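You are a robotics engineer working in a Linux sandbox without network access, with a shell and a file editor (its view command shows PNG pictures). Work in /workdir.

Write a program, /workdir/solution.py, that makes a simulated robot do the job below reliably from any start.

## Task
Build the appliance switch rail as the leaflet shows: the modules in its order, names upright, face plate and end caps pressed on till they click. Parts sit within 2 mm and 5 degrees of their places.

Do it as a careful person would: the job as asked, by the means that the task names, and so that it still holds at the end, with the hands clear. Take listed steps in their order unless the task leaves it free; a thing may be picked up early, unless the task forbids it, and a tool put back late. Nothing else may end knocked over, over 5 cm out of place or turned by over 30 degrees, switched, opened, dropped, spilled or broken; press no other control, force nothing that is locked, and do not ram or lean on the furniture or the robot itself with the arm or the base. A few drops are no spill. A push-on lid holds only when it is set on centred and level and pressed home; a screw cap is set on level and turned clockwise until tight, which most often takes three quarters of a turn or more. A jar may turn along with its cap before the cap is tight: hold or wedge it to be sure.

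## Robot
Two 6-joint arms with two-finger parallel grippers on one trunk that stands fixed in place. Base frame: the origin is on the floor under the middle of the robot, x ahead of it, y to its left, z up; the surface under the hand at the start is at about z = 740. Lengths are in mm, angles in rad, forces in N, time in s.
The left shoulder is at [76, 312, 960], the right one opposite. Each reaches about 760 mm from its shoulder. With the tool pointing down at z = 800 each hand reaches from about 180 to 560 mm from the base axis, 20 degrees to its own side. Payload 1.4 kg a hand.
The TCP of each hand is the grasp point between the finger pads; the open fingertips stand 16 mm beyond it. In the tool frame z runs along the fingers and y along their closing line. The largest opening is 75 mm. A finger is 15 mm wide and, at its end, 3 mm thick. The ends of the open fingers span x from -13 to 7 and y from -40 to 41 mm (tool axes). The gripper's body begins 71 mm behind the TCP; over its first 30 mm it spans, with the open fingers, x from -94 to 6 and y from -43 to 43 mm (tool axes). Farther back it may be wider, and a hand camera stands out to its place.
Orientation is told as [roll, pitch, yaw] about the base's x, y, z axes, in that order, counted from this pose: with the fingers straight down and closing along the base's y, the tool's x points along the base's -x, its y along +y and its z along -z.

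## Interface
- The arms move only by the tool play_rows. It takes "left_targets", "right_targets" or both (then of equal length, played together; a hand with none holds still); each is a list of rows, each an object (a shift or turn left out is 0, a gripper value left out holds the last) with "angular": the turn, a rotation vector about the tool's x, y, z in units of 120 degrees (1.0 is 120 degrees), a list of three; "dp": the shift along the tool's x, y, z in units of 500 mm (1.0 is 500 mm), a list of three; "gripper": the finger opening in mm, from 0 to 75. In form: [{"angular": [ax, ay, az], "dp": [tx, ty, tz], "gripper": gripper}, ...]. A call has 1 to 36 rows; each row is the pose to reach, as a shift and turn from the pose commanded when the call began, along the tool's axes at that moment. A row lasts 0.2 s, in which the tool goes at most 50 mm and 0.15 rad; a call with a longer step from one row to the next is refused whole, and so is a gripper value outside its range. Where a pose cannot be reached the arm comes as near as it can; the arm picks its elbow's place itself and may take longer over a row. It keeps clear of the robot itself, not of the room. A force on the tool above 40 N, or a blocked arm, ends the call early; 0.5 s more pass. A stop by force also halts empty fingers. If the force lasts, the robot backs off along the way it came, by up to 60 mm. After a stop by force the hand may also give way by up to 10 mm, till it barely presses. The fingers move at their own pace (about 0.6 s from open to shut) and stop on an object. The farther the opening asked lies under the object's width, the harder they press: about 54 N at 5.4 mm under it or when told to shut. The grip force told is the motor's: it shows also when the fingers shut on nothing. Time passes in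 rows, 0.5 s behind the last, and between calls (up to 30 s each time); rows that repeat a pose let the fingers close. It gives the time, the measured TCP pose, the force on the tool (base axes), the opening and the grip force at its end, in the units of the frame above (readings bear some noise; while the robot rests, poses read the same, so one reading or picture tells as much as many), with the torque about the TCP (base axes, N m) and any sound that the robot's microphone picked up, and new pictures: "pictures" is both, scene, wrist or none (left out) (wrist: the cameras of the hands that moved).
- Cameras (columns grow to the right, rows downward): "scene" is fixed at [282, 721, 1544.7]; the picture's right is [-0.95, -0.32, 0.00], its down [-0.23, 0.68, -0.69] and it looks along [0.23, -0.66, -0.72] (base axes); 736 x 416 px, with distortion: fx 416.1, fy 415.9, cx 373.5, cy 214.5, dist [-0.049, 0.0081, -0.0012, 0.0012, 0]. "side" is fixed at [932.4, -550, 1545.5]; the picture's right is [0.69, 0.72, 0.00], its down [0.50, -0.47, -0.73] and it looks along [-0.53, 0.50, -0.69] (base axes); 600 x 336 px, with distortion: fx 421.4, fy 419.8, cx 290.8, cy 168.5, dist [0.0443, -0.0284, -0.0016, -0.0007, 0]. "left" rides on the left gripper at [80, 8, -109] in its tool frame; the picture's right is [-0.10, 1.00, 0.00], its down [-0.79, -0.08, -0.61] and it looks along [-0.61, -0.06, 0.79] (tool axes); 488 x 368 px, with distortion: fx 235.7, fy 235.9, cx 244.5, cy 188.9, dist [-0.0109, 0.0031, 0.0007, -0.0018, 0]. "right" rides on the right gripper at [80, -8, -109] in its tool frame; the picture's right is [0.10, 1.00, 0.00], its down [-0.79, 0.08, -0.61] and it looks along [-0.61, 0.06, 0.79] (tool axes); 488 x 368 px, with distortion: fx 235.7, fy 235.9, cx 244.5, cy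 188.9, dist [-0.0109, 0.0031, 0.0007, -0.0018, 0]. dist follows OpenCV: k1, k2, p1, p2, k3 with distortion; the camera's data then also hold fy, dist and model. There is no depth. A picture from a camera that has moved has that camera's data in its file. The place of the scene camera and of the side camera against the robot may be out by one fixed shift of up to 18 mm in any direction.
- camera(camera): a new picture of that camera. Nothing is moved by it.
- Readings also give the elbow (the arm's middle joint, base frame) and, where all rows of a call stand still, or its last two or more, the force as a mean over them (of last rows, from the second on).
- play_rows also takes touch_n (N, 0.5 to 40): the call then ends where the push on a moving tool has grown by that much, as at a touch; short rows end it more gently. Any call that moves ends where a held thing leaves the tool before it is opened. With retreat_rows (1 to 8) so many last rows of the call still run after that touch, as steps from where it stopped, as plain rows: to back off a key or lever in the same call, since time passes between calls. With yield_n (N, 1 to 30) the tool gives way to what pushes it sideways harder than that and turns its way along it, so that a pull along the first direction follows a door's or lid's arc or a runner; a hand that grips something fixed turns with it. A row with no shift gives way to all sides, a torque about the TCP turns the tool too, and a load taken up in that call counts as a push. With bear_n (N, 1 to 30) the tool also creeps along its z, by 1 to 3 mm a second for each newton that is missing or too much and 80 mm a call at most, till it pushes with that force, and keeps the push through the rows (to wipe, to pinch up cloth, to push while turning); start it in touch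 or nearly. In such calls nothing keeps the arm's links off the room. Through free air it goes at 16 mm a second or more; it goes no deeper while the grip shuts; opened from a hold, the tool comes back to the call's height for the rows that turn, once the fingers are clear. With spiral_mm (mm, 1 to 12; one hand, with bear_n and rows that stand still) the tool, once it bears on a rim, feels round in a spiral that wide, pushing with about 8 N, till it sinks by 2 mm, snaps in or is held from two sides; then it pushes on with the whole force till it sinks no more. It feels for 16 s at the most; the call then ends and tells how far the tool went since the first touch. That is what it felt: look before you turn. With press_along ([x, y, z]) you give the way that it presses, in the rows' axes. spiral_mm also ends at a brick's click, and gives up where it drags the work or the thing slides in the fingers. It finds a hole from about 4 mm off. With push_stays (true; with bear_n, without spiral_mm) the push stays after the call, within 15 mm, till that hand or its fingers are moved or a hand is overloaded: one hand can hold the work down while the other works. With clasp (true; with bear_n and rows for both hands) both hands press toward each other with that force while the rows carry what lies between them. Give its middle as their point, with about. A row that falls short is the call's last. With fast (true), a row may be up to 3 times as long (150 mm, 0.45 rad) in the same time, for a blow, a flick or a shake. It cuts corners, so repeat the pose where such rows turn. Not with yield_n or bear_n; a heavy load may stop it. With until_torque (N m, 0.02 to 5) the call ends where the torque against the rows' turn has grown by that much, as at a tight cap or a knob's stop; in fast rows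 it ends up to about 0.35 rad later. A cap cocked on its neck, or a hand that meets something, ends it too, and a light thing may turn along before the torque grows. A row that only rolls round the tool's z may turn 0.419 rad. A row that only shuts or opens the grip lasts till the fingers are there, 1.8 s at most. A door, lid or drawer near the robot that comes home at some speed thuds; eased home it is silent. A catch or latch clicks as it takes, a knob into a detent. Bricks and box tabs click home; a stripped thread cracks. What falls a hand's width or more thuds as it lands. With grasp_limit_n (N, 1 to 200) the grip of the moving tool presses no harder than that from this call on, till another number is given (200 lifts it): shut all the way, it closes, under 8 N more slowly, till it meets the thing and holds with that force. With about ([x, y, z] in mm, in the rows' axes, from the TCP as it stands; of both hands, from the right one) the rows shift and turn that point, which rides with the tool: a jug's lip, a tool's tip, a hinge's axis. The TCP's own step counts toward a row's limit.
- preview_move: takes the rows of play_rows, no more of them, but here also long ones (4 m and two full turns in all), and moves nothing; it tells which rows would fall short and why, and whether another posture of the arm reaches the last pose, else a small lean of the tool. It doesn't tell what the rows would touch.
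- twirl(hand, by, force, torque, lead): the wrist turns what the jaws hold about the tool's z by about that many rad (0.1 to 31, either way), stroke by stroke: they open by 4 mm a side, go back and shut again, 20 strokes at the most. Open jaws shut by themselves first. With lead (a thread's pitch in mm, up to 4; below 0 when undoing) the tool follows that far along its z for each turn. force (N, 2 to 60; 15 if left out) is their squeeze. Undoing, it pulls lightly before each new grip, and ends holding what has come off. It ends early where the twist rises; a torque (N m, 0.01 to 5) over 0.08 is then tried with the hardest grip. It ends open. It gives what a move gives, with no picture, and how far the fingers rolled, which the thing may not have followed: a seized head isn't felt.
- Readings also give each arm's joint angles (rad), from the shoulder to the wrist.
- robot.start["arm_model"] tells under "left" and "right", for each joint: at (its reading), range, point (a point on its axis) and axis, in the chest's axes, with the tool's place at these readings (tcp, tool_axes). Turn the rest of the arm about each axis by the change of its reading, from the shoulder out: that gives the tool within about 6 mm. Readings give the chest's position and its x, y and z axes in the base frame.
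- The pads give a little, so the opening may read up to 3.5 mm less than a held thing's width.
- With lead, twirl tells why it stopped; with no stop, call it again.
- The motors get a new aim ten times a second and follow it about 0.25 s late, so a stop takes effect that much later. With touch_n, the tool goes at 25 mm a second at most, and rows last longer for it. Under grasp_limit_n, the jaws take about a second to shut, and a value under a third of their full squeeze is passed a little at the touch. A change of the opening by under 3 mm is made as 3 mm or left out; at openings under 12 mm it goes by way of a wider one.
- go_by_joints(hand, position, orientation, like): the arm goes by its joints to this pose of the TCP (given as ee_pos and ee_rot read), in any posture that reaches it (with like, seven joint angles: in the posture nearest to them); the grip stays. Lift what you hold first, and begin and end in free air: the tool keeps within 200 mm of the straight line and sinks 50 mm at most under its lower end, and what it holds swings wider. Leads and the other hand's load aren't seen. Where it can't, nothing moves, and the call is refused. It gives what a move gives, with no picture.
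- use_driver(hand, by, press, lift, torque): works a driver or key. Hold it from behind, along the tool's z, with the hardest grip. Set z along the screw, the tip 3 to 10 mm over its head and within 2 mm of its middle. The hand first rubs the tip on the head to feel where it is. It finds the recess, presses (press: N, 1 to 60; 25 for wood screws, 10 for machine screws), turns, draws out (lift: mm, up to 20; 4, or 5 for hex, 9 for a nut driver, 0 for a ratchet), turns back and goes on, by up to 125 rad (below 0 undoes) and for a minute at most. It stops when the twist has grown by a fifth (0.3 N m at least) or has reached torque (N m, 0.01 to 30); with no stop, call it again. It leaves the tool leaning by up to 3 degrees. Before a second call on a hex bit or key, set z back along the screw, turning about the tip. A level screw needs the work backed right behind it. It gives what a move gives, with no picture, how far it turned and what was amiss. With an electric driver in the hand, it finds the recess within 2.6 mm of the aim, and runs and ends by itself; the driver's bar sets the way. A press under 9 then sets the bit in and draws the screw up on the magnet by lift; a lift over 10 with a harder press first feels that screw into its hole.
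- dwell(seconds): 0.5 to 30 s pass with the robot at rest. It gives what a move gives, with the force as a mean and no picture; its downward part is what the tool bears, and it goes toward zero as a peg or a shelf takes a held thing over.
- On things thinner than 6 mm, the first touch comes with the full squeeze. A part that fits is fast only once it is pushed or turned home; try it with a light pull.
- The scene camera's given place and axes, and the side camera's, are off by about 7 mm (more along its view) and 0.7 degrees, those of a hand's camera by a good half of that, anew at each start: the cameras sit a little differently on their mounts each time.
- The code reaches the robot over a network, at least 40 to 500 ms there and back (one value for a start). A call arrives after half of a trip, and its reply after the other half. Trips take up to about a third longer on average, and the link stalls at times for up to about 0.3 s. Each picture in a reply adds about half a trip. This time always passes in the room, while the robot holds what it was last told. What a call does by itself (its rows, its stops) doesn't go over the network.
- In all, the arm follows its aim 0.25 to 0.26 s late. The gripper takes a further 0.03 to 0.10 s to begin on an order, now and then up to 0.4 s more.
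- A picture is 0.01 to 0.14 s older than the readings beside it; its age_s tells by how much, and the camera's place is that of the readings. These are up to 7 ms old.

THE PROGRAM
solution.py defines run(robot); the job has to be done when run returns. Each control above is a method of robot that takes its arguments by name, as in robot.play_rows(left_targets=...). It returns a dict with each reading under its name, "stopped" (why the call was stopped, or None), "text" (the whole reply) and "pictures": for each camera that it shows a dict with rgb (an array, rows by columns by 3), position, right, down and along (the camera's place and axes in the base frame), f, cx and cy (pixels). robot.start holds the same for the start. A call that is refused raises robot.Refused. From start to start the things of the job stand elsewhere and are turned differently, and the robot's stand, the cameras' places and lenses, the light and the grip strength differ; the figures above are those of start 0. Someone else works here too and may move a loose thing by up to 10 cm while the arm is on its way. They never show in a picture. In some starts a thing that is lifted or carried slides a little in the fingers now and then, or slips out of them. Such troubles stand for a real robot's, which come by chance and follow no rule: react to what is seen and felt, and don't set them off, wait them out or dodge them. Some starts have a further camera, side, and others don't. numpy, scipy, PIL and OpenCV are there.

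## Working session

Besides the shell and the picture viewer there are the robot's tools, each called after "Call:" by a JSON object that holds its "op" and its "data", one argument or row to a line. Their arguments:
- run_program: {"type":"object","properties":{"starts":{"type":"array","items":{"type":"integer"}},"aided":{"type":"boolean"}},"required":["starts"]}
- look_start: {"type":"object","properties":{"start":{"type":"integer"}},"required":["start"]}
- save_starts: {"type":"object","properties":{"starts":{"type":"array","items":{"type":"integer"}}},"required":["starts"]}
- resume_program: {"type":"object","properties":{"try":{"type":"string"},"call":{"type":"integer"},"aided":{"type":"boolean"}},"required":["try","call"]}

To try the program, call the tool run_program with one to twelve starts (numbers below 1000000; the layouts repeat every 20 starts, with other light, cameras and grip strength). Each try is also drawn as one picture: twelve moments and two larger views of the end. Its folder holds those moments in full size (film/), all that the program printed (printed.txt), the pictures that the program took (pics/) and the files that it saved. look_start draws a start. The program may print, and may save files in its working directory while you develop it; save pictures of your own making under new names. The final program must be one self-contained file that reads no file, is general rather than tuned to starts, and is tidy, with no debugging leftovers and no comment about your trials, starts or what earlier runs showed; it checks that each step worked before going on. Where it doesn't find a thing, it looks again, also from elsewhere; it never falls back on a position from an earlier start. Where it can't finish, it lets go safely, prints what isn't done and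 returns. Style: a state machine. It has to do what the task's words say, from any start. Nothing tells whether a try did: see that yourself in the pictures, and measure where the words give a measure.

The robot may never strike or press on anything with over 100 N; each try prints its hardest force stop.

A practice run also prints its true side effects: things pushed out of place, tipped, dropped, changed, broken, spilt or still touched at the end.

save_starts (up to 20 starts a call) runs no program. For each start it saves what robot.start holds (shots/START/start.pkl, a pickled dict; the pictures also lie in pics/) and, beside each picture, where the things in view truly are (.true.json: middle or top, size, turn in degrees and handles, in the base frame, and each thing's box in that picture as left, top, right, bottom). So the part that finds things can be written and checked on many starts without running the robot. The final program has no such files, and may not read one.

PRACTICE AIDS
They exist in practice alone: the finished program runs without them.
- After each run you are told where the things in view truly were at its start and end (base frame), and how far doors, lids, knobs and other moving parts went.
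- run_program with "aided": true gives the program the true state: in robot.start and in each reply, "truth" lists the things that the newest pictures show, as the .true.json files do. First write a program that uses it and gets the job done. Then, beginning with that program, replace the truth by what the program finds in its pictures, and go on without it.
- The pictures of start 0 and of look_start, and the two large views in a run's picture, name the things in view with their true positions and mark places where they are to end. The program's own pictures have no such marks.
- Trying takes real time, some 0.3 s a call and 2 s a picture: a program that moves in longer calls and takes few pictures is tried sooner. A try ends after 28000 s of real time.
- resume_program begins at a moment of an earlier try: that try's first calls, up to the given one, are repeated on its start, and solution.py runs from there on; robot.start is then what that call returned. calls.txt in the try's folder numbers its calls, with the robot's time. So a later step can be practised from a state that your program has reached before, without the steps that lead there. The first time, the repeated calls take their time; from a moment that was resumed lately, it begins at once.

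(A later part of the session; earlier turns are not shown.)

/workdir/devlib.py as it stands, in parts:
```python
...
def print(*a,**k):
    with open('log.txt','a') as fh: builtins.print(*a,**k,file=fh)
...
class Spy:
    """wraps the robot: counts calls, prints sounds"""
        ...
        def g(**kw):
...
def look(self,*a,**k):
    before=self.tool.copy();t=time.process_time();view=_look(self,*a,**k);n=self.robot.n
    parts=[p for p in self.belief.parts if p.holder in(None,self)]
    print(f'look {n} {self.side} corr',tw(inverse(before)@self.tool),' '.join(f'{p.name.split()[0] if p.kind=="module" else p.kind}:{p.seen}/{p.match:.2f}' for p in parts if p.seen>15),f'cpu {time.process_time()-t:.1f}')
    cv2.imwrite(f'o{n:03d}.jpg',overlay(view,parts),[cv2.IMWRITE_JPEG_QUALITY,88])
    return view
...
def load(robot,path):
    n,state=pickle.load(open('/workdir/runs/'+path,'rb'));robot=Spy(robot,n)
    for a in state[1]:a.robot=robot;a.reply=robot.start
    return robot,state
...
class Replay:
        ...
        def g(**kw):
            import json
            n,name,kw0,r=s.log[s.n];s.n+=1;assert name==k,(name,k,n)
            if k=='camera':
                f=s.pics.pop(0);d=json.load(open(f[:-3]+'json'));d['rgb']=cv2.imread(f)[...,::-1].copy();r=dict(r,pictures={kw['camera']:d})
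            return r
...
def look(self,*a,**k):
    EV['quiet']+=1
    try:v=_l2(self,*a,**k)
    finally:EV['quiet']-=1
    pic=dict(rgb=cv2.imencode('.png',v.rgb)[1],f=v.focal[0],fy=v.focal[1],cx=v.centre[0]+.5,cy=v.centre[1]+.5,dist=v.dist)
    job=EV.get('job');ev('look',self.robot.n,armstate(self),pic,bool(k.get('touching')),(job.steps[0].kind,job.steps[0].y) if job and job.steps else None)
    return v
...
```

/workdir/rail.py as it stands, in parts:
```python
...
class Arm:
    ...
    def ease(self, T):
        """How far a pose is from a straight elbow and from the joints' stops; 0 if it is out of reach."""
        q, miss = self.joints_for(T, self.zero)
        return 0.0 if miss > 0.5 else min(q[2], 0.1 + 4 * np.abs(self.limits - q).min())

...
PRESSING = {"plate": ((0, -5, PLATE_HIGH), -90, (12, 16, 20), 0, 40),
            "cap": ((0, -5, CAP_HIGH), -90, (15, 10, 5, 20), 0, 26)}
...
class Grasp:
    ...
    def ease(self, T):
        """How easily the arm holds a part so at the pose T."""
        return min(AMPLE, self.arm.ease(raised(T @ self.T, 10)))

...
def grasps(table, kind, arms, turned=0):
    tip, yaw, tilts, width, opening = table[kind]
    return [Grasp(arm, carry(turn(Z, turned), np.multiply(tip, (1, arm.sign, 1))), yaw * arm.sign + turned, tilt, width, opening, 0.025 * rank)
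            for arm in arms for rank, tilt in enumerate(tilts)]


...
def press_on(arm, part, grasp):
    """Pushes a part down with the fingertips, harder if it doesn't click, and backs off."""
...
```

Call:
{"op": "run_program", "data": {
  "starts": [601,616,602,603,604,605,606,607,608,609,610,611]
}}

```text
start 601: the program ran to its end; ended at 615 s after 331 calls; force stops 0; side effects: none; picture: runs/030_start601/film.png
truly, at the start (base frame, mm): module grid middle [571.0, 45.0, 768.0], turned -90.0 degrees; red hob module middle [493.0, -225.0, 774.0], turned -90.0 degrees; white fuse module middle [493.0, 250.0, 774.0], turned -90.0 degrees; blue fridge module middle [568.0, 415.0, 774.0], turned -90.0 degrees; white fuse module middle [493.0, 380.0, 774.0], turned -90.0 degrees; yellow hood module middle [493.0, 315.0, 774.0], turned -90.0 degrees; white fuse module middle [568.0, -325.0, 774.0], turned -90.0 degrees; green washer module middle [493.0, -160.0, 774.0], turned -90.0 degrees; white fuse module middle [493.0, -290.0, 774.0], turned -90.0 degrees; face plate middle [656.0, 45.0, 767.0], turned -90.0 degrees; end cap middle [493.0, 445.0, 766.0], turned -90.0 degrees; end cap middle [493.0, -355.0, 766.0], turned -90.0 degrees; aluminium trough middle [484.0, 56.0, 769.0], turned -90.0 degrees; switch kit board middle [568.0, 45.0, 751.0], turned -90.0 degrees
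truly, at the end (base frame, mm): module grid middle [484.0, 45.0, 786.0], turned -90.0 degrees; red hob module middle [483.0, 143.0, 788.0], turned -90.0 degrees; white fuse module middle [483.0, 59.0, 788.0], turned -90.0 degrees; blue fridge module middle [483.0, 87.0, 788.0], turned -90.0 degrees; white fuse module middle [483.0, 115.0, 788.0], turned -90.0 degrees; yellow hood module middle [484.0, 31.0, 788.0], turned -90.0 degrees; white fuse module middle [484.0, -53.0, 788.0], turned -90.0 degrees; green washer module middle [484.0, -25.0, 788.0], turned -90.0 degrees; white fuse module middle [484.0, 3.0, 788.0], turned -90.0 degrees; face plate middle [484.0, 45.0, 793.0], turned -90.0 degrees; end cap middle [483.0, 183.0, 790.0], turned -90.0 degrees; end cap middle [484.0, -93.0, 791.0], turned -90.0 degrees; aluminium trough middle [484.0, 56.0, 769.0], turned -90.0 degrees; switch kit board middle [568.0, 45.0, 751.0], turned -90.0 degrees
truly, parts that move: laser bracket slides from 0 (shut) to 160 (open) mm: -0 at the start, -0 to -0 on the way, -0 at the end
Setback: the left arm was stopped: stopped in row 5 (left hand): the held thing left the tool; the commanded pose is now the measured one
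The rail is built.

start 616: the program ran to its end; ended at 506 s after 311 calls; force stops 0; side effects: none; picture: runs/030_start616/film.png
truly, at the start (base frame, mm): module grid middle [571.0, 45.0, 768.0], turned -90.0 degrees; red hob module middle [493.0, -225.0, 774.0], turned -90.0 degrees; white fuse module middle [493.0, 250.0, 774.0], turned -90.0 degrees; blue fridge module middle [568.0, 415.0, 774.0], turned -90.0 degrees; white fuse module middle [493.0, 380.0, 774.0], turned -90.0 degrees; yellow hood module middle [493.0, 315.0, 774.0], turned -90.0 degrees; white fuse module middle [568.0, -325.0, 774.0], turned -90.0 degrees; green washer module middle [493.0, -160.0, 774.0], turned -90.0 degrees; white fuse module middle [493.0, -290.0, 774.0], turned -90.0 degrees; face plate middle [656.0, 45.0, 767.0], turned -90.0 degrees; end cap middle [493.0, 445.0, 766.0], turned -90.0 degrees; end cap middle [493.0, -355.0, 766.0], turned -90.0 degrees
truly, at the end (base frame, mm): module grid middle [484.0, 45.0, 786.0], turned -90.0 degrees; red hob module middle [484.0, 142.0, 788.0], turned -90.0 degrees; white fuse module middle [484.0, 58.0, 788.0], turned -90.0 degrees; blue fridge module middle [484.0, 86.0, 788.0], turned -90.0 degrees; white fuse module middle [484.0, 114.0, 788.0], turned -90.0 degrees; yellow hood module middle [484.0, 30.0, 788.0], turned -90.0 degrees; white fuse module middle [484.0, -54.0, 788.0], turned -90.0 degrees; green washer module middle [484.0, -26.0, 788.0], turned -90.0 degrees; white fuse module middle [484.0, 2.0, 788.0], turned -90.0 degrees; face plate middle [484.0, 45.0, 793.0], turned -90.0 degrees; end cap middle [484.0, 183.0, 790.0], turned -90.0 degrees; end cap middle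 [484.0, -93.0, 790.0], turned -90.0 degrees; aluminium trough middle [484.0, 55.0, 769.0], turned -90.0 degrees; switch kit board middle [568.0, 45.0, 751.0], turned -90.0 degrees
truly, parts that move: laser bracket slides from 0 (shut) to 160 (open) mm: -0 at the start, -0 to -0 on the way, -0 at the end; laser pole crank turns from 0 (shut) to 2880 (open) degrees: -0 at the start, -0 to -0 on the way, -0 at the end
The rail is built.

start 602: the program ran to its end; ended at 587 s after 350 calls; force stops 0; side effects: none; picture: runs/030_start602/film.png
truly, at the start (base frame, mm): module grid middle [571.0, 45.0, 768.0], turned -90.0 degrees; red hob module middle [493.0, -225.0, 774.0], turned -90.0 degrees; white fuse module middle [493.0, 250.0, 774.0], turned -90.0 degrees; blue fridge module middle [568.0, 415.0, 774.0], turned -90.0 degrees; white fuse module middle [493.0, 380.0, 774.0], turned -90.0 degrees; yellow hood module middle [493.0, 315.0, 774.0], turned -90.0 degrees; white fuse module middle [568.0, -325.0, 774.0], turned -90.0 degrees; green washer module middle [493.0, -160.0, 774.0], turned -90.0 degrees; white fuse module middle [493.0, -290.0, 774.0], turned -90.0 degrees; face plate middle [656.0, 45.0, 767.0], turned -90.0 degrees; end cap middle [493.0, 445.0, 766.0], turned -90.0 degrees; end cap middle [493.0, -355.0, 766.0], turned -90.0 degrees; aluminium trough middle [484.0, 56.0, 769.0], turned -90.0 degrees; switch kit board middle [568.0, 45.0, 751.0], turned -90.0 degrees
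truly, at the end (base frame, mm): module grid middle [484.0, 45.0, 786.0], turned -90.0 degrees; red hob module middle [484.0, 143.0, 788.0], turned -90.0 degrees; white fuse module middle [484.0, 59.0, 788.0], turned -90.0 degrees; blue fridge module middle [484.0, 87.0, 788.0], turned -90.0 degrees; white fuse module middle [484.0, 115.0, 788.0], turned -90.0 degrees; yellow hood module middle [484.0, 31.0, 788.0], turned -90.0 degrees; white fuse module middle [484.0, -53.0, 788.0], turned -90.0 degrees; green washer module middle [484.0, -25.0, 788.0], turned -90.0 degrees; white fuse module middle [484.0, 3.0, 788.0], turned -90.0 degrees; face plate middle [484.0, 45.0, 793.0], turned -90.0 degrees; end cap middle [484.0, 183.0, 790.0], turned -90.0 degrees; end cap middle [484.0, -93.0, 790.0], turned -90.0 degrees; aluminium trough middle [484.0, 55.0, 769.0], turned -90.0 degrees; switch kit board middle [568.0, 45.0, 751.0], turned -90.0 degrees
truly, parts that move: laser bracket slides from 0 (shut) to 160 (open) mm: -0 at the start, -0 to -0 on the way, -0 at the end; laser pole crank turns from 0 (shut) to 2880 (open) degrees: -0 at the start, -0 to -0 on the way, -0 at the end
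Setback: the left arm was stopped: stopped in row 6 (left hand): the held thing left the tool; the commanded pose is now the measured one
Setback: the grid isn't where it was
Setback: the red module isn't where it was
The rail is built.

start 603: the program ran to its end; ended at 569 s after 307 calls; force stops 0; side effects: none; picture: runs/030_start603/film.png
truly, at the start (base frame, mm): module grid middle [571.0, 45.0, 768.0], turned -90.0 degrees; red hob module middle [493.0, -225.0, 774.0], turned -90.0 degrees; white fuse module middle [493.0, 250.0, 774.0], turned -90.0 degrees; blue fridge module middle [568.0, 415.0, 774.0], turned -90.0 degrees; white fuse module middle [493.0, 380.0, 774.0], turned -90.0 degrees; yellow hood module middle [493.0, 315.0, 774.0], turned -90.0 degrees; white fuse module middle [568.0, -325.0, 774.0], turned -90.0 degrees; green washer module middle [493.0, -160.0, 774.0], turned -90.0 degrees; white fuse module middle [493.0, -290.0, 774.0], turned -90.0 degrees; face plate middle [656.0, 45.0, 767.0], turned -90.0 degrees; end cap middle [493.0, 445.0, 766.0], turned -90.0 degrees; end cap middle [493.0, -355.0, 766.0], turned -90.0 degrees
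truly, at the end (base frame, mm): module grid middle [484.0, 45.0, 786.0], turned -90.0 degrees; red hob module middle [484.0, 143.0, 788.0], turned -90.0 degrees; white fuse module middle [484.0, 59.0, 788.0], turned -90.0 degrees; blue fridge module middle [484.0, 87.0, 788.0], turned -90.0 degrees; white fuse module middle [484.0, 115.0, 788.0], turned -90.0 degrees; yellow hood module middle [484.0, 31.0, 788.0], turned -90.0 degrees; white fuse module middle [484.0, -53.0, 788.0], turned -90.0 degrees; green washer module middle [484.0, -25.0, 788.0], turned -90.0 degrees; white fuse module middle [484.0, 3.0, 788.0], turned -90.0 degrees; face plate middle [484.0, 45.0, 793.0], turned -90.0 degrees; end cap middle [483.0, 183.0, 790.0], turned -90.0 degrees; end cap middle [484.0, -93.0, 790.0], turned -91.0 degrees; aluminium trough middle [484.0, 55.0, 769.0], turned -90.0 degrees; switch kit board middle [568.0, 45.0, 751.0], turned -90.0 degrees
truly, parts that move: laser bracket slides from 0 (shut) to 160 (open) mm: -0 at the start, -0 to -0 on the way, -0 at the end; laser pole crank turns from 0 (shut) to 2880 (open) degrees: -0 at the start, -0 to -0 on the way, -0 at the end
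The rail is built.

start 604: the program ran to its end; ended at 524 s after 308 calls; force stops 0; side effects: none; picture: runs/030_start604/film.png
truly, at the start (base frame, mm): module grid middle [571.0, 45.0, 768.0], turned -90.0 degrees; red hob module middle [493.0, -225.0, 774.0], turned -90.0 degrees; white fuse module middle [493.0, 250.0, 774.0], turned -90.0 degrees; blue fridge module middle [568.0, 415.0, 774.0], turned -90.0 degrees; white fuse module middle [493.0, 380.0, 774.0], turned -90.0 degrees; yellow hood module middle [493.0, 315.0, 774.0], turned -90.0 degrees; white fuse module middle [568.0, -325.0, 774.0], turned -90.0 degrees; green washer module middle [493.0, -160.0, 774.0], turned -90.0 degrees; white fuse module middle [493.0, -290.0, 774.0], turned -90.0 degrees; face plate middle [656.0, 45.0, 767.0], turned -90.0 degrees; end cap middle [493.0, 445.0, 766.0], turned -90.0 degrees; end cap middle [493.0, -355.0, 766.0], turned -90.0 degrees; aluminium trough middle [484.0, 56.0, 769.0], turned -90.0 degrees; switch kit board middle [568.0, 45.0, 751.0], turned -90.0 degrees
truly, at the end (base frame, mm): module grid middle [484.0, 45.0, 786.0], turned -90.0 degrees; red hob module middle [483.0, 143.0, 788.0], turned -90.0 degrees; white fuse module middle [484.0, 59.0, 788.0], turned -90.0 degrees; blue fridge module middle [484.0, 87.0, 788.0], turned -90.0 degrees; white fuse module middle [483.0, 115.0, 788.0], turned -90.0 degrees; yellow hood module middle [484.0, 31.0, 788.0], turned -90.0 degrees; white fuse module middle [484.0, -53.0, 788.0], turned -90.0 degrees; green washer module middle [484.0, -25.0, 788.0], turned -90.0 degrees; white fuse module middle [484.0, 3.0, 788.0], turned -90.0 degrees;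 face plate middle [484.0, 46.0, 793.0], turned -90.0 degrees; end cap middle [483.0, 184.0, 791.0], turned -90.0 degrees; end cap middle [484.0, -92.0, 790.0], turned -90.0 degrees; aluminium trough middle [484.0, 56.0, 769.0], turned -90.0 degrees; switch kit board middle [568.0, 45.0, 751.0], turned -90.0 degrees
truly, parts that move: laser bracket slides from 0 (shut) to 160 (open) mm: -0 at the start, -0 to -0 on the way, -0 at the end; laser pole crank turns from 0 (shut) to 2880 (open) degrees: -0 at the start, -0 to -0 on the way, -0 at the end
The rail is built. Not seen clearly in place: end cap.

start 605: the program ran to its end; ended at 710 s after 309 calls; force stops 0; side effects: none; picture: runs/030_start605/film.png
truly, at the start (base frame, mm): module grid middle [571.0, 45.0, 768.0], turned -90.0 degrees; red hob module middle [493.0, -225.0, 774.0], turned -90.0 degrees; white fuse module middle [493.0, 250.0, 774.0], turned -90.0 degrees; blue fridge module middle [568.0, 415.0, 774.0], turned -90.0 degrees; white fuse module middle [493.0, 380.0, 774.0], turned -90.0 degrees; yellow hood module middle [493.0, 315.0, 774.0], turned -90.0 degrees; white fuse module middle [568.0, -325.0, 774.0], turned -90.0 degrees; green washer module middle [493.0, -160.0, 774.0], turned -90.0 degrees; white fuse module middle [493.0, -290.0, 774.0], turned -90.0 degrees; face plate middle [656.0, 45.0, 767.0], turned -90.0 degrees; end cap middle [493.0, 445.0, 766.0], turned -90.0 degrees; end cap middle [493.0, -355.0, 766.0], turned -90.0 degrees; aluminium trough middle [484.0, 56.0, 769.0], turned -90.0 degrees; switch kit board middle [568.0, 45.0, 751.0], turned -90.0 degrees
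truly, at the end (base frame, mm): module grid middle [484.0, 45.0, 786.0], turned -90.0 degrees; red hob module middle [484.0, 143.0, 788.0], turned -90.0 degrees; white fuse module middle [484.0, 115.0, 788.0], turned -90.0 degrees; blue fridge module middle [484.0, 87.0, 788.0], turned -90.0 degrees; white fuse module middle [484.0, 59.0, 788.0], turned -90.0 degrees; yellow hood module middle [484.0, 31.0, 788.0], turned -90.0 degrees; white fuse module middle [484.0, -53.0, 788.0], turned -90.0 degrees; green washer module middle [484.0, -25.0, 788.0], turned -90.0 degrees; white fuse module middle [484.0, 3.0, 788.0], turned -90.0 degrees; face plate middle [484.0, 46.0, 793.0], turned -90.0 degrees; end cap middle [484.0, 184.0, 790.0], turned -90.0 degrees; end cap middle [485.0, -92.0, 790.0], turned -91.0 degrees; aluminium trough middle [484.0, 56.0, 769.0], turned -90.0 degrees; switch kit board middle [568.0, 45.0, 751.0], turned -90.0 degrees
truly, parts that move: laser bracket slides from 0 (shut) to 160 (open) mm: -0 at the start, -0 to -0 on the way, -0 at the end; laser pole crank turns from 0 (shut) to 2880 (open) degrees: -0 at the start, -0 to -0 on the way, -0 at the end
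Setback: the end cap didn't go in
The rail is built.

start 606: the program ran to its end; ended at 541 s after 291 calls; force stops 0; side effects: none; picture: runs/030_start606/film.png
truly, at the start (base frame, mm): module grid middle [571.0, 45.0, 768.0], turned -90.0 degrees; red hob module middle [493.0, -225.0, 774.0], turned -90.0 degrees; white fuse module middle [493.0, 250.0, 774.0], turned -90.0 degrees; blue fridge module middle [568.0, 415.0, 774.0], turned -90.0 degrees; white fuse module middle [493.0, 380.0, 774.0], turned -90.0 degrees; yellow hood module middle [493.0, 315.0, 774.0], turned -90.0 degrees; white fuse module middle [568.0, -325.0, 774.0], turned -90.0 degrees; green washer module middle [493.0, -160.0, 774.0], turned -90.0 degrees; white fuse module middle [493.0, -290.0, 774.0], turned -90.0 degrees; face plate middle [656.0, 45.0, 767.0], turned -90.0 degrees; end cap middle [493.0, 445.0, 766.0], turned -90.0 degrees; end cap middle [493.0, -355.0, 766.0], turned -90.0 degrees; aluminium trough middle [484.0, 56.0, 769.0], turned -90.0 degrees; switch kit board middle [568.0, 45.0, 751.0], turned -90.0 degrees
truly, at the end (base frame, mm): module grid middle [484.0, 45.0, 786.0], turned -90.0 degrees; red hob module middle [484.0, 142.0, 788.0], turned -90.0 degrees; white fuse module middle [483.0, 59.0, 788.0], turned -90.0 degrees; blue fridge module middle [484.0, 87.0, 788.0], turned -90.0 degrees; white fuse module middle [484.0, 115.0, 788.0], turned -90.0 degrees; yellow hood module middle [484.0, 31.0, 788.0], turned -90.0 degrees; white fuse module middle [484.0, -53.0, 788.0], turned -90.0 degrees; green washer module middle [483.0, -25.0, 788.0], turned -90.0 degrees; white fuse module middle [483.0, 3.0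, 788.0], turned -90.0 degrees; face plate middle [484.0, 44.0, 793.0], turned -90.0 degrees; end cap middle [484.0, 182.0, 790.0], turned -90.0 degrees; end cap middle [483.0, -94.0, 790.0], turned -91.0 degrees; aluminium trough middle [484.0, 55.0, 769.0], turned -90.0 degrees; switch kit board middle [568.0, 45.0, 751.0], turned -90.0 degrees
truly, parts that move: laser bracket slides from 0 (shut) to 160 (open) mm: -0 at the start, -0 to -0 on the way, -0 at the end; laser pole crank turns from 0 (shut) to 2880 (open) degrees: -0 at the start, -0 to -0 on the way, -0 at the end
The rail is built.

start 607: the program ran to its end; ended at 541 s after 297 calls; force stops 0; side effects: none; picture: runs/030_start607/film.png
truly, at the start (base frame, mm): module grid middle [571.0, 45.0, 768.0], turned -90.0 degrees; red hob module middle [493.0, -225.0, 774.0], turned -90.0 degrees; white fuse module middle [493.0, 250.0, 774.0], turned -90.0 degrees; blue fridge module middle [568.0, 415.0, 774.0], turned -90.0 degrees; white fuse module middle [493.0, 380.0, 774.0], turned -90.0 degrees; yellow hood module middle [493.0, 315.0, 774.0], turned -90.0 degrees; white fuse module middle [568.0, -325.0, 774.0], turned -90.0 degrees; green washer module middle [493.0, -160.0, 774.0], turned -90.0 degrees; white fuse module middle [493.0, -290.0, 774.0], turned -90.0 degrees; face plate middle [656.0, 45.0, 767.0], turned -90.0 degrees; end cap middle [493.0, 445.0, 766.0], turned -90.0 degrees; end cap middle [493.0, -355.0, 766.0], turned -90.0 degrees; aluminium trough middle [484.0, 56.0, 769.0], turned -90.0 degrees; switch kit board middle [568.0, 45.0, 751.0], turned -90.0 degrees
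truly, at the end (base frame, mm): module grid middle [484.0, 45.0, 786.0], turned -90.0 degrees; red hob module middle [484.0, 143.0, 788.0], turned -90.0 degrees; white fuse module middle [484.0, 59.0, 788.0], turned -90.0 degrees; blue fridge module middle [484.0, 87.0, 788.0], turned -90.0 degrees; white fuse module middle [484.0, 115.0, 788.0], turned -90.0 degrees; yellow hood module middle [484.0, 31.0, 788.0], turned -90.0 degrees; white fuse module middle [484.0, -53.0, 788.0], turned -90.0 degrees; green washer module middle [484.0, -25.0, 788.0], turned -90.0 degrees; white fuse module middle [484.0, 3.0, 788.0], turned -90.0 degrees; face plate middle [484.0, 45.0, 793.0], turned -90.0 degrees; end cap middle [484.0, 183.0, 790.0], turned -90.0 degrees; end cap middle [483.0, -93.0, 790.0], turned -91.0 degrees; aluminium trough middle [484.0, 55.0, 769.0], turned -90.0 degrees; switch kit board middle [568.0, 45.0, 751.0], turned -90.0 degrees
truly, parts that move: laser bracket slides from 0 (shut) to 160 (open) mm: -0 at the start, -0 to -0 on the way, -0 at the end; laser pole crank turns from 0 (shut) to 2880 (open) degrees: -0 at the start, -0 to -0 on the way, -0 at the end
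The rail is built.

start 608: the program ran to its end; ended at 533 s after 312 calls; force stops 0; side effects: none; picture: runs/030_start608/film.png
truly, at the start (base frame, mm): module grid middle [571.0, 45.0, 768.0], turned -90.0 degrees; red hob module middle [493.0, -225.0, 774.0], turned -90.0 degrees; white fuse module middle [493.0, 250.0, 774.0], turned -90.0 degrees; blue fridge module middle [568.0, 415.0, 774.0], turned -90.0 degrees; white fuse module middle [493.0, 380.0, 774.0], turned -90.0 degrees; yellow hood module middle [493.0, 315.0, 774.0], turned -90.0 degrees; white fuse module middle [568.0, -325.0, 774.0], turned -90.0 degrees; green washer module middle [493.0, -160.0, 774.0], turned -90.0 degrees; white fuse module middle [493.0, -290.0, 774.0], turned -90.0 degrees; face plate middle [656.0, 45.0, 767.0], turned -90.0 degrees; end cap middle [493.0, 445.0, 766.0], turned -90.0 degrees; end cap middle [493.0, -355.0, 766.0], turned -90.0 degrees; aluminium trough middle [484.0, 56.0, 769.0], turned -90.0 degrees; switch kit board middle [568.0, 45.0, 751.0], turned -90.0 degrees
truly, at the end (base frame, mm): module grid middle [484.0, 45.0, 786.0], turned -90.0 degrees; red hob module middle [484.0, 143.0, 788.0], turned -90.0 degrees; white fuse module middle [484.0, 59.0, 788.0], turned -90.0 degrees; blue fridge module middle [484.0, 87.0, 788.0], turned -90.0 degrees; white fuse module middle [484.0, 115.0, 788.0], turned -90.0 degrees; yellow hood module middle [484.0, 31.0, 788.0], turned -90.0 degrees; white fuse module middle [484.0, -53.0, 788.0], turned -90.0 degrees; green washer module middle [484.0, -25.0, 788.0], turned -90.0 degrees; white fuse module middle [484.0, 3.0, 788.0], turned -90.0 degrees;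 face plate middle [484.0, 45.0, 793.0], turned -90.0 degrees; end cap middle [484.0, 183.0, 790.0], turned -90.0 degrees; end cap middle [484.0, -93.0, 790.0], turned -90.0 degrees; aluminium trough middle [484.0, 55.0, 769.0], turned -90.0 degrees; switch kit board middle [568.0, 45.0, 751.0], turned -90.0 degrees
truly, parts that move: laser bracket slides from 0 (shut) to 160 (open) mm: -0 at the start, -0 to -0 on the way, -0 at the end; laser pole crank turns from 0 (shut) to 2880 (open) degrees: -0 at the start, -0 to -0 on the way, -0 at the end
Setback: the face plate didn't go in
The rail is built.

start 609: the program ran to its end; ended at 526 s after 325 calls; force stops 0; side effects: none; picture: runs/030_start609/film.png
truly, at the start (base frame, mm): module grid middle [571.0, 45.0, 768.0], turned -90.0 degrees; red hob module middle [493.0, -225.0, 774.0], turned -90.0 degrees; white fuse module middle [493.0, 250.0, 774.0], turned -90.0 degrees; blue fridge module middle [568.0, 415.0, 774.0], turned -90.0 degrees; white fuse module middle [493.0, 380.0, 774.0], turned -90.0 degrees; yellow hood module middle [493.0, 315.0, 774.0], turned -90.0 degrees; white fuse module middle [568.0, -325.0, 774.0], turned -90.0 degrees; green washer module middle [493.0, -160.0, 774.0], turned -90.0 degrees; white fuse module middle [493.0, -290.0, 774.0], turned -90.0 degrees; face plate middle [656.0, 45.0, 767.0], turned -90.0 degrees; end cap middle [493.0, 445.0, 766.0], turned -90.0 degrees; end cap middle [493.0, -355.0, 766.0], turned -90.0 degrees; aluminium trough middle [484.0, 56.0, 769.0], turned -90.0 degrees; switch kit board middle [568.0, 45.0, 751.0], turned -90.0 degrees
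truly, at the end (base frame, mm): module grid middle [484.0, 45.0, 786.0], turned -90.0 degrees; red hob module middle [484.0, 142.0, 788.0], turned -90.0 degrees; white fuse module middle [484.0, 58.0, 788.0], turned -90.0 degrees; blue fridge module middle [484.0, 86.0, 788.0], turned -90.0 degrees; white fuse module middle [484.0, 114.0, 788.0], turned -90.0 degrees; yellow hood module middle [484.0, 30.0, 788.0], turned -90.0 degrees; white fuse module middle [484.0, -54.0, 788.0], turned -90.0 degrees; green washer module middle [484.0, -26.0, 788.0], turned -90.0 degrees; white fuse module middle [484.0, 2.0, 788.0], turned -90.0 degrees; face plate middle [484.0, 45.0, 793.0], turned -90.0 degrees; end cap middle [484.0, 183.0, 790.0], turned -90.0 degrees; end cap middle [484.0, -93.0, 790.0], turned -90.0 degrees; aluminium trough middle [484.0, 55.0, 769.0], turned -90.0 degrees; switch kit board middle [568.0, 45.0, 751.0], turned -90.0 degrees
truly, parts that move: laser bracket slides from 0 (shut) to 160 (open) mm: -0 at the start, -0 to -0 on the way, -0 at the end; laser pole crank turns from 0 (shut) to 2880 (open) degrees: -0 at the start, -0 to -0 on the way, -0 at the end
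The rail is built.

start 610: the program ran to its end; ended at 485 s after 293 calls; force stops 0; side effects: none; picture: runs/030_start610/film.png
truly, at the start (base frame, mm): module grid middle [571.0, 45.0, 768.0], turned -90.0 degrees; red hob module middle [493.0, -225.0, 774.0], turned -90.0 degrees; white fuse module middle [493.0, 250.0, 774.0], turned -90.0 degrees; blue fridge module middle [568.0, 415.0, 774.0], turned -90.0 degrees; white fuse module middle [493.0, 380.0, 774.0], turned -90.0 degrees; yellow hood module middle [493.0, 315.0, 774.0], turned -90.0 degrees; white fuse module middle [568.0, -325.0, 774.0], turned -90.0 degrees; green washer module middle [493.0, -160.0, 774.0], turned -90.0 degrees; white fuse module middle [493.0, -290.0, 774.0], turned -90.0 degrees; face plate middle [656.0, 45.0, 767.0], turned -90.0 degrees; end cap middle [493.0, 445.0, 766.0], turned -90.0 degrees; end cap middle [493.0, -355.0, 766.0], turned -90.0 degrees; aluminium trough middle [484.0, 56.0, 769.0], turned -90.0 degrees; switch kit board middle [568.0, 45.0, 751.0], turned -90.0 degrees
truly, at the end (base frame, mm): module grid middle [484.0, 45.0, 786.0], turned -90.0 degrees; red hob module middle [484.0, 143.0, 788.0], turned -90.0 degrees; white fuse module middle [484.0, 115.0, 788.0], turned -90.0 degrees; blue fridge module middle [484.0, 87.0, 788.0], turned -90.0 degrees; white fuse module middle [484.0, 59.0, 788.0], turned -90.0 degrees; yellow hood module middle [484.0, 31.0, 788.0], turned -90.0 degrees; white fuse module middle [484.0, -53.0, 788.0], turned -90.0 degrees; green washer module middle [484.0, -25.0, 788.0], turned -90.0 degrees; white fuse module middle [484.0, 3.0, 788.0], turned -90.0 degrees;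 face plate middle [484.0, 45.0, 793.0], turned -90.0 degrees; end cap middle [484.0, 183.0, 790.0], turned -90.0 degrees; end cap middle [484.0, -93.0, 790.0], turned -90.0 degrees; aluminium trough middle [484.0, 56.0, 769.0], turned -90.0 degrees; switch kit board middle [568.0, 45.0, 751.0], turned -90.0 degrees
truly, parts that move: laser bracket slides from 0 (shut) to 160 (open) mm: -0 at the start, -0 to -0 on the way, -0 at the end; laser pole crank turns from 0 (shut) to 2880 (open) degrees: -0 at the start, -0 to -0 on the way, -0 at the end
Setback: the fuse isn't where it was
The rail is built.

start 611: the program ran to its end; ended at 564 s after 317 calls; force stops 0; side effects: none; picture: runs/030_start611/film.png
truly, at the start (base frame, mm): module grid middle [571.0, 45.0, 768.0], turned -90.0 degrees; red hob module middle [493.0, -225.0, 774.0], turned -90.0 degrees; white fuse module middle [493.0, 250.0, 774.0], turned -90.0 degrees; blue fridge module middle [568.0, 415.0, 774.0], turned -90.0 degrees; white fuse module middle [493.0, 380.0, 774.0], turned -90.0 degrees; yellow hood module middle [493.0, 315.0, 774.0], turned -90.0 degrees; white fuse module middle [568.0, -325.0, 774.0], turned -90.0 degrees; green washer module middle [493.0, -160.0, 774.0], turned -90.0 degrees; white fuse module middle [493.0, -290.0, 774.0], turned -90.0 degrees; face plate middle [656.0, 45.0, 767.0], turned -90.0 degrees; end cap middle [493.0, 445.0, 766.0], turned -90.0 degrees; end cap middle [493.0, -355.0, 766.0], turned -90.0 degrees; aluminium trough middle [484.0, 56.0, 769.0], turned -90.0 degrees; switch kit board middle [568.0, 45.0, 751.0], turned -90.0 degrees
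truly, at the end (base frame, mm): module grid middle [484.0, 45.0, 786.0], turned -90.0 degrees; red hob module middle [484.0, 143.0, 788.0], turned -90.0 degrees; white fuse module middle [484.0, 59.0, 788.0], turned -90.0 degrees; blue fridge module middle [484.0, 87.0, 788.0], turned -90.0 degrees; white fuse module middle [484.0, 115.0, 788.0], turned -90.0 degrees; yellow hood module middle [484.0, 31.0, 788.0], turned -90.0 degrees; white fuse module middle [484.0, -53.0, 788.0], turned -90.0 degrees; green washer module middle [484.0, -25.0, 788.0], turned -90.0 degrees; white fuse module middle [484.0, 3.0, 788.0], turned -90.0 degrees; face plate middle [484.0, 45.0, 793.0], turned -90.0 degrees; end cap middle [484.0, 183.0, 790.0], turned -89.0 degrees; end cap middle [484.0, -93.0, 790.0], turned -90.0 degrees; aluminium trough middle [484.0, 56.0, 769.0], turned -90.0 degrees; switch kit board middle [568.0, 45.0, 751.0], turned -90.0 degrees
truly, parts that move: laser bracket slides from 0 (shut) to 160 (open) mm: -0 at the start, -0 to -0 on the way, -0 at the end; laser pole crank turns from 0 (shut) to 2880 (open) degrees: -0 at the start, -0 to -0 on the way, -0 at the end
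The rail is built.
```

```bash
cd /workdir; for r in runs/030_*; do echo "$r: $(grep 'heard' $r/log.txt | sed -E 's/ +\[call ([0-9]+) \] heard: ([a-z ,]+)\[+([^]]*)\]+ *(bear)?/\1 \2[\3]\4;/' | tr -d '\n')"; done; grep final runs/030_*/log.txt | cut -c1-200
```

```text
runs/030_start601: 277 snap [0.8, -1.7, 20.0];301 snap [1.3, 0.5, 20.0];326 snap [0.5, -0.2, 1.0];
runs/030_start602: 293 snap [-1.2, -1.0, 20.8];317 snap [0.0, 0.0, 21.6];344 snap [-1.7, 0.6, 21.4];
runs/030_start603: 252 snap [-1.1, 1.1, 19.9];276 snap [-1.3, 0.4, 22.6];301 snap [0.0, -0.4, 22.5];
runs/030_start604: 255 snap [-3.9, 0.9, 27.1]bear;274 snap [-1.0, 0.5, 0.4];302 snap [0.1, 1.6, 22.2];
runs/030_start605: 242 snap [-2.5, 0.7, 21.1];278 snap [-0.7, 0.1, 21.9];303 snap [-1.5, 0.0, 22.9];
runs/030_start606: 238 snap [-1.0, -0.1, 21.4];262 snap [-0.7, 0.2, 21.5];285 snap [0.2, 0.9, 21.5];
runs/030_start607: 235 snap [-3.5, 0.7, 27.6]bear;268 snap [0.4, -1.1, 20.9];291 snap [-2.8, 0.5, 21.6];
runs/030_start608: 254 snap [-3.5, 1.0, 27.1]bear;279 snap [-0.8, 0.2, 21.2];306 snap [0.7, 2.0, 20.9];
runs/030_start609: 260 snap [-3.0, 0.7, 21.2];288 snap [-2.3, -0.3, 23.1];319 snap [0.3, 0.0, 21.6];
runs/030_start610: 232 snap [-1.9, 0.2, 20.3];260 snap [-1.2, 0.3, 22.2];287 snap [0.6, 0.1, 21.7];
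runs/030_start611: 258 snap [-0.1, -0.1, 20.8];286 snap [-1.9, 0.4, 19.6];311 snap [-0.1, 0.2, 20.8];
runs/030_start616: 252 snap [0.9, -0.9, 19.7];282 snap [-0.3, 0.4, 23.1];305 snap [-1.2, 0.2, 22.1];
runs/030_start601/log.txt:   final gri:0/0.00 end:91/0.73 end:85/0.93 red:56/0.93 blu:56/0.95 fus:56/0.80 gre:57/0.88 fus:52/0.63 yel:52/0.79 fus:56/0.80 fus:57/0.95 fac:603/0.82
runs/030_start602/log.txt:   final fac:612/0.81 end:91/0.74 end:85/0.89 blu:57/0.84 gre:57/0.88 fus:52/0.90 fus:56/0.96 fus:57/0.79 yel:52/0.81 fus:56/0.89 gri:0/0.00 red:56/0.84
runs/030_start603/log.txt:   final gri:0/0.00 fac:617/0.81 end:90/0.83 end:85/0.88 blu:56/0.86 gre:57/0.88 fus:56/0.73 fus:57/0.79 yel:52/0.83 fus:52/0.73 red:56/0.82 fus:56/0.96
runs/030_start604/log.txt:   final gri:0/0.00 fac:604/0.87 end:85/0.32 end:91/0.88 blu:56/0.91 gre:57/0.89 fus:56/0.95 fus:52/0.81 yel:52/0.85 red:56/0.89 fus:56/0.79 fus:57/0.93
runs/030_start605/log.txt:   final gri:0/0.00 fac:601/0.91 end:91/0.89 end:85/0.98 blu:56/0.95 gre:57/0.89 red:56/0.95 fus:52/0.77 fus:56/0.91 fus:56/0.84 yel:52/0.77 fus:57/0.93
runs/030_start606/log.txt:   final gri:0/0.00 fac:616/0.92 end:91/0.96 end:85/0.87 blu:56/0.93 fus:56/0.98 fus:52/0.63 gre:57/0.89 red:56/0.89 fus:57/0.81 yel:52/0.85 fus:56/0.96
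runs/030_start607/log.txt:   final gri:0/0.00 fac:523/0.91 end:90/0.91 end:90/0.84 red:55/0.93 gre:56/0.89 fus:52/0.90 blu:57/0.91 fus:57/0.98 yel:52/0.92 fus:56/0.98 fus:57/0.96
runs/030_start608/log.txt:   final gri:0/0.00 fac:594/0.74 end:85/0.62 end:90/0.74 blu:57/0.61 gre:57/0.61 fus:56/0.71 yel:52/0.83 fus:57/0.74 red:56/0.68 fus:52/0.73 fus:56/0.91
runs/030_start609/log.txt:   final gri:0/0.00 fac:604/0.91 end:85/0.98 end:91/0.95 red:56/0.98 gre:57/0.86 fus:52/0.94 blu:56/0.91 fus:56/0.93 fus:56/0.96 yel:52/0.90 fus:57/0.89
runs/030_start610/log.txt:   final gri:0/0.00 fac:616/0.85 end:85/0.95 end:91/0.75 fus:52/0.90 red:56/0.88 blu:56/0.95 gre:57/0.82 yel:52/0.81 fus:56/0.96 fus:56/0.98 fus:57/0.79
runs/030_start611/log.txt:   final gri:0/0.00 fac:603/0.79 end:85/0.61 end:91/0.82 blu:56/0.80 fus:56/0.70 gre:57/0.81 red:56/0.77 yel:52/0.77 fus:56/0.77 fus:52/0.65 fus:57/0.91
runs/030_start616/log.txt:   final gri:0/0.00 fac:607/0.89 end:91/0.93 end:85/0.98 red:56/0.96 gre:57/0.95 fus:52/0.92 blu:56/0.95 fus:56/0.96 fus:56/0.95 fus:57/0.84 yel:52/0.83
```

```bash
cd /workdir; tail -32 runs/030_start604/log.txt | cut -c1-200
```

```text
look 270 left corr [ 0.3 -0.1  0.4 -0.   0.1 -0. ] board:55/0.84 trough:69/0.88 plate:183/0.90 cap:76/0.92 blue:46/0.98 fuse:46/0.89 yellow:21/1.00 red:50/1.00 fuse:46/1.00 cpu 0.2
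look 273 left corr [ 0.7  0.7 -0.4  0.2  0.  -0.1] board:51/0.86 trough:50/0.72 plate:132/1.00 cap:76/1.00 blue:44/1.00 fuse:46/0.89 red:52/0.98 fuse:17/1.00 cpu 0.2
## release call 273 t=None end cap
   off [-0.8 -0.2  1.6  0.2  0.3 -0. ] latched False open 53.0
   [call 274 ] heard: snap [[-1.0, 0.5, 0.4]] 
look 276 left corr [ 0.6 -0.3  0.2 -0.1 -0.1  0.1] board:71/0.86 trough:49/0.71 plate:242/0.98 cap:105/0.93 blue:46/0.93 green:17/0.94 fuse:46/0.96 fuse:44/1.00 yellow:46/1.00 red:52/0.96 fuse:46/1.00
   after [ 0.1 -1.6  0.   0.  -0.  -0.1] 105 0.93
## press call 276 t=None end cap
## choose call 276 t=None end cap
   plan end cap right merit 0.85 cost 0.000 at [ 492.5 -357.1  753.4   -0.2    0.1    0. ]  cpu 0.0
## pick call 276 t=None end cap
look 279 right corr [-1.1  0.1  0.3  0.4 -0.4 -0.1] board:157/0.99 trough:18/0.83 cap:105/0.81 cpu 0.1
look 281 right corr [-1.4 -0.5 -0.2 -0.1  0.1 -0. ] board:115/1.00 cap:105/0.85 cpu 0.1
look 283 right corr [ 0.2 -0.4 -0.3  0.1  0.   0. ] board:114/1.00 cap:105/0.95 cpu 0.1
## fit call 284 t=478.6 end cap
look 286 right corr [ 0.9  1.3 -0.1 -0.2  0.  -0. ] board:60/0.80 trough:120/0.87 plate:244/0.96 cap:76/0.99 blue:44/0.68 green:46/0.93 fuse:22/1.00 fuse:46/0.98 yellow:46/1.00 fuse:44/1.00 fuse:23/1.
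look 288 right corr [ 1.2 -0.7 -0.4 -0.  -0.   0.1] board:53/0.85 trough:55/0.78 plate:192/0.91 cap:76/0.97 green:46/0.89 fuse:46/0.98 yellow:44/1.00 fuse:52/1.00 cpu 0.2
look 290 right corr [ 0.2  0.  -0.2 -0.  -0.  -0. ] board:54/0.81 trough:69/0.83 plate:188/0.90 cap:76/0.99 green:46/0.89 fuse:46/1.00 yellow:46/0.96 fuse:23/1.00 fuse:50/0.94 cpu 0.2
look 293 right corr [ 0.7 -0.3  0.2 -0.1  0.1  0.1] board:51/0.86 trough:49/0.88 plate:138/0.83 cap:76/0.76 green:46/0.91 fuse:44/1.00 fuse:52/0.81 cpu 0.2
## release call 293 t=None end cap
   off [-0.3  0.1  1.8  0.2  0.3  0. ] latched False open 53.0
look 296 right corr [ 0.3 -0.   0.3  0.1 -0.   0. ] board:55/0.87 trough:49/0.82 plate:202/0.82 cap:105/0.66 green:46/0.91 fuse:46/1.00 yellow:46/0.98 fuse:44/1.00 fuse:52/0.96 cpu 0.3
   after [-0.1  0.9  0.1  0.  -0.  -0.5] 105 0.66
## press call 296 t=None end cap
look 299 right corr [-0.4  0.3 -0.3 -0.   0.  -0.1] board:80/0.93 trough:49/0.86 plate:63/0.92 cap:101/0.69 blue:44/0.70 green:36/1.00 fuse:44/0.98 yellow:46/0.98 fuse:44/1.00 fuse:25/1.00 cpu 0.2
look 301 right corr [-0.6  0.2 -0.4  0.   0.  -0. ] board:77/0.91 trough:49/0.82 plate:60/0.90 cap:98/0.81 blue:36/0.50 green:36/0.97 fuse:45/1.00 yellow:46/0.96 fuse:44/1.00 fuse:27/1.00 cpu 0.2
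   [call 302 ] heard: snap [[0.1, 1.6, 22.2]] 
look 305 right corr [-0.1 -0.2  1.1  0.1  0.1  0.1] board:114/0.94 trough:49/0.53 plate:113/0.75 cap:26/0.85 cap:105/0.81 blue:44/0.75 green:37/1.00 fuse:45/1.00 fuse:41/1.00 yellow:46/1.00 red:44/0.8
## choose call 305 t=None 
## inspect call 305 t=None 
look 307 right corr [-0.  -1.7  0.6 -0.  -0.4 -0.1] board:307/0.99 trough:90/0.71 plate:604/0.87 cap:85/0.32 cap:91/0.88 blue:56/0.91 green:57/0.89 fuse:56/0.95 fuse:52/0.81 yellow:52/0.85 red:56/0.89
   final gri:0/0.00 fac:604/0.87 end:85/0.32 end:91/0.88 blu:56/0.91 gre:57/0.89 fus:56/0.95 fus:52/0.81 yel:52/0.85 red:56/0.89 fus:56/0.79 fus:57/0.93
```

```bash
cd /workdir; python3 -c "
import cv2
im=cv2.imread('runs/030_start604/o307.jpg');print(im.shape)
cv2.imwrite('tmp/m.jpg',im)"; ls runs/030_start604/film | head -20
```

```text
(736, 976, 3)
00_0s.png
01_27s.png
02_62s.png
03_80s.png
04_103s.png
05_135s.png
06_177s.png
07_228s.png
08_286s.png
09_342s.png
10_429s.png
11_524s.png
```

View /workdir/tmp/m.jpg

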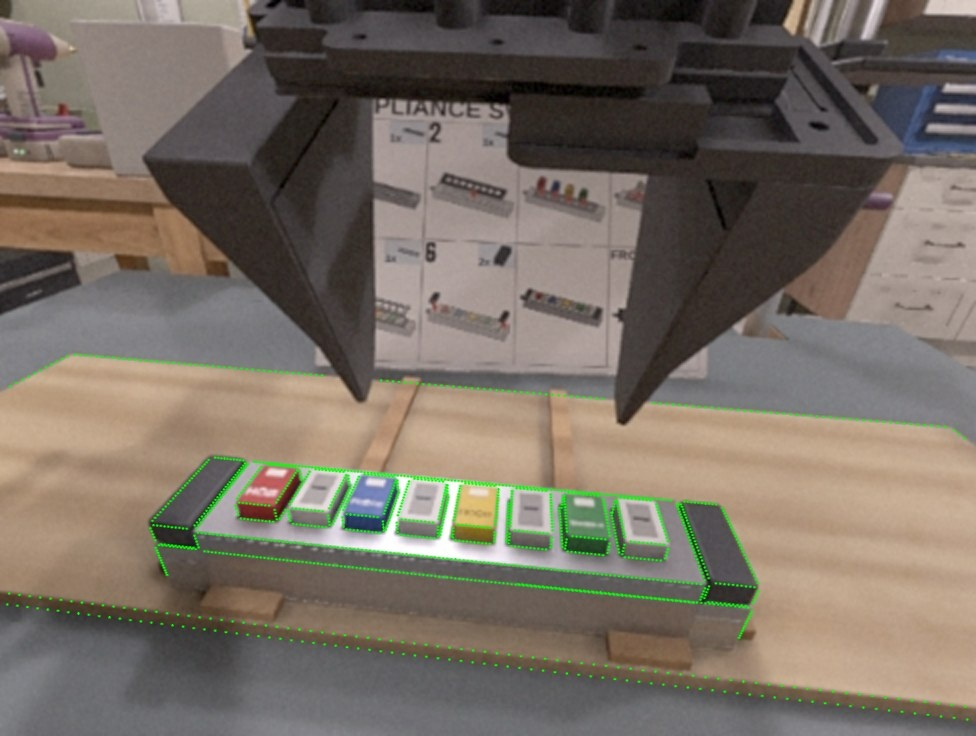

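```bash
cd /workdir; ls runs/030_start604/ck*; cat > solution.py <<'E'
import sys;sys.path.insert(0,'/workdir')
from devlib import *
def run(robot):
    n,job=pickle.load(open('/workdir/runs/030_start604/ck276.pkl','rb'));robot=Spy(robot,n);job.robot=robot
    for a in job.arms:a.robot=robot;a.reply=robot.start
    part=job.plan.part
    job.arm.look()
    print('before',[(t['centre'],t['tilt'],t['foot_top_z']) for t in robot.last.get('truth') or [] if 'cap' in t['name']])
    grasp=max(grasps(PRESSING,part.kind,[job.arm]),key=lambda g:g.ease(part.world)-g.cost)
    press_on(job.arm,part,grasp)
    print('after',[(t['centre'],t['tilt'],t['foot_top_z']) for t in robot.last.get('truth') or [] if 'cap' in t['name']])
E
```

```text
runs/030_start604/ck016.pkl
runs/030_start604/ck027.pkl
runs/030_start604/ck046.pkl
runs/030_start604/ck066.pkl
runs/030_start604/ck081.pkl
runs/030_start604/ck096.pkl
runs/030_start604/ck110.pkl
runs/030_start604/ck130.pkl
runs/030_start604/ck145.pkl
runs/030_start604/ck160.pkl
runs/030_start604/ck182.pkl
runs/030_start604/ck203.pkl
runs/030_start604/ck225.pkl
runs/030_start604/ck259.pkl
runs/030_start604/ck276.pkl
runs/030_start604/ck305.pkl
```

Call:
{"op": "resume_program", "data": {
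  "try": "030_start604",
  "call": 276,
  "aided": true
}}

```text
start 604: the program ran to its end; ended at 480 s after 12 calls; force stops 0; side effects: none; picture: runs/031_start604/film.png
truly, at the start (base frame, mm): module grid middle [571.0, 45.0, 768.0], turned -90.0 degrees; red hob module middle [493.0, -225.0, 774.0], turned -90.0 degrees; white fuse module middle [493.0, 250.0, 774.0], turned -90.0 degrees; blue fridge module middle [568.0, 415.0, 774.0], turned -90.0 degrees; white fuse module middle [493.0, 380.0, 774.0], turned -90.0 degrees; yellow hood module middle [493.0, 315.0, 774.0], turned -90.0 degrees; white fuse module middle [568.0, -325.0, 774.0], turned -90.0 degrees; green washer module middle [493.0, -160.0, 774.0], turned -90.0 degrees; white fuse module middle [493.0, -290.0, 774.0], turned -90.0 degrees; face plate middle [656.0, 45.0, 767.0], turned -90.0 degrees; end cap middle [493.0, 445.0, 766.0], turned -90.0 degrees; end cap middle [493.0, -355.0, 766.0], turned -90.0 degrees; aluminium trough middle [484.0, 56.0, 769.0], turned -90.0 degrees; switch kit board middle [568.0, 45.0, 751.0], turned -90.0 degrees
truly, at the end (base frame, mm): module grid middle [484.0, 45.0, 786.0], turned -90.0 degrees; red hob module middle [483.0, 143.0, 788.0], turned -90.0 degrees; white fuse module middle [484.0, 59.0, 788.0], turned -90.0 degrees; blue fridge module middle [484.0, 87.0, 788.0], turned -90.0 degrees; white fuse module middle [484.0, 115.0, 788.0], turned -90.0 degrees; yellow hood module middle [484.0, 31.0, 788.0], turned -90.0 degrees; white fuse module middle [484.0, -53.0, 788.0], turned -90.0 degrees; green washer module middle [484.0, -25.0, 788.0], turned -90.0 degrees; white fuse module middle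 [484.0, 3.0, 788.0], turned -90.0 degrees; face plate middle [484.0, 46.0, 793.0], turned -90.0 degrees; end cap middle [483.0, 184.0, 791.0], turned -90.0 degrees; end cap middle [493.0, -355.0, 766.0], turned -90.0 degrees; aluminium trough middle [484.0, 56.0, 769.0], turned -90.0 degrees; switch kit board middle [568.0, 45.0, 751.0], turned -90.0 degrees; switch rail leaflet middle [841.0, 28.0, 873.0], turned -84.0 degrees
truly, parts that move: laser bracket slides from 0 (shut) to 160 (open) mm: -0 at the start, -0 to -0 on the way, -0 at the end; laser pole crank turns from 0 (shut) to 2880 (open) degrees: -0 at the start, -0 to -0 on the way, -0 at the end
```

```bash
cd /workdir; cat runs/031_start604/log.txt | cut -c1-220
```

```text
look 277 left corr [ 0.5 -0.  -0.2 -0.  -0.1  0. ] board:71/0.90 trough:49/0.39 plate:241/0.97 cap:105/0.87 blue:46/0.89 green:18/0.89 fuse:46/0.98 fuse:44/1.00 yellow:46/1.00 red:52/0.96 fuse:46/1.00 cpu 0.3
before [([483.0, 184.0, 791.0], 0, [778.0, 803.0]), ([493.0, -355.0, 766.0], 0, [754.0, 779.0])]
look 280 left corr [-0.2  0.  -0.6  0.   0.   0.1] board:80/0.89 trough:49/0.57 plate:78/0.88 cap:103/0.96 blue:46/0.98 green:44/0.93 fuse:37/1.00 fuse:44/1.00 yellow:44/1.00 red:25/0.96 fuse:46/1.00 cpu 0.2
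look 282 left corr [-0.4  0.1 -0.2 -0.   0.   0. ] board:80/0.90 trough:49/0.57 plate:76/0.88 cap:98/0.94 blue:40/0.97 green:29/0.97 fuse:36/1.00 fuse:44/1.00 yellow:44/1.00 red:24/1.00 fuse:46/1.00 cpu 0.3
look 288 left corr [ 0.2 -0.3  0.2  0.  -0.  -0.1] board:132/0.88 trough:49/0.61 plate:123/0.97 cap:105/0.98 blue:35/1.00 green:44/0.93 fuse:35/1.00 fuse:44/1.00 yellow:45/0.98 red:37/0.95 fuse:36/1.00 fuse:44/0.91 cpu 0
after [([483.0, 184.0, 791.0], 0, [778.0, 803.0]), ([493.0, -355.0, 766.0], 0, [754.0, 779.0])]
```

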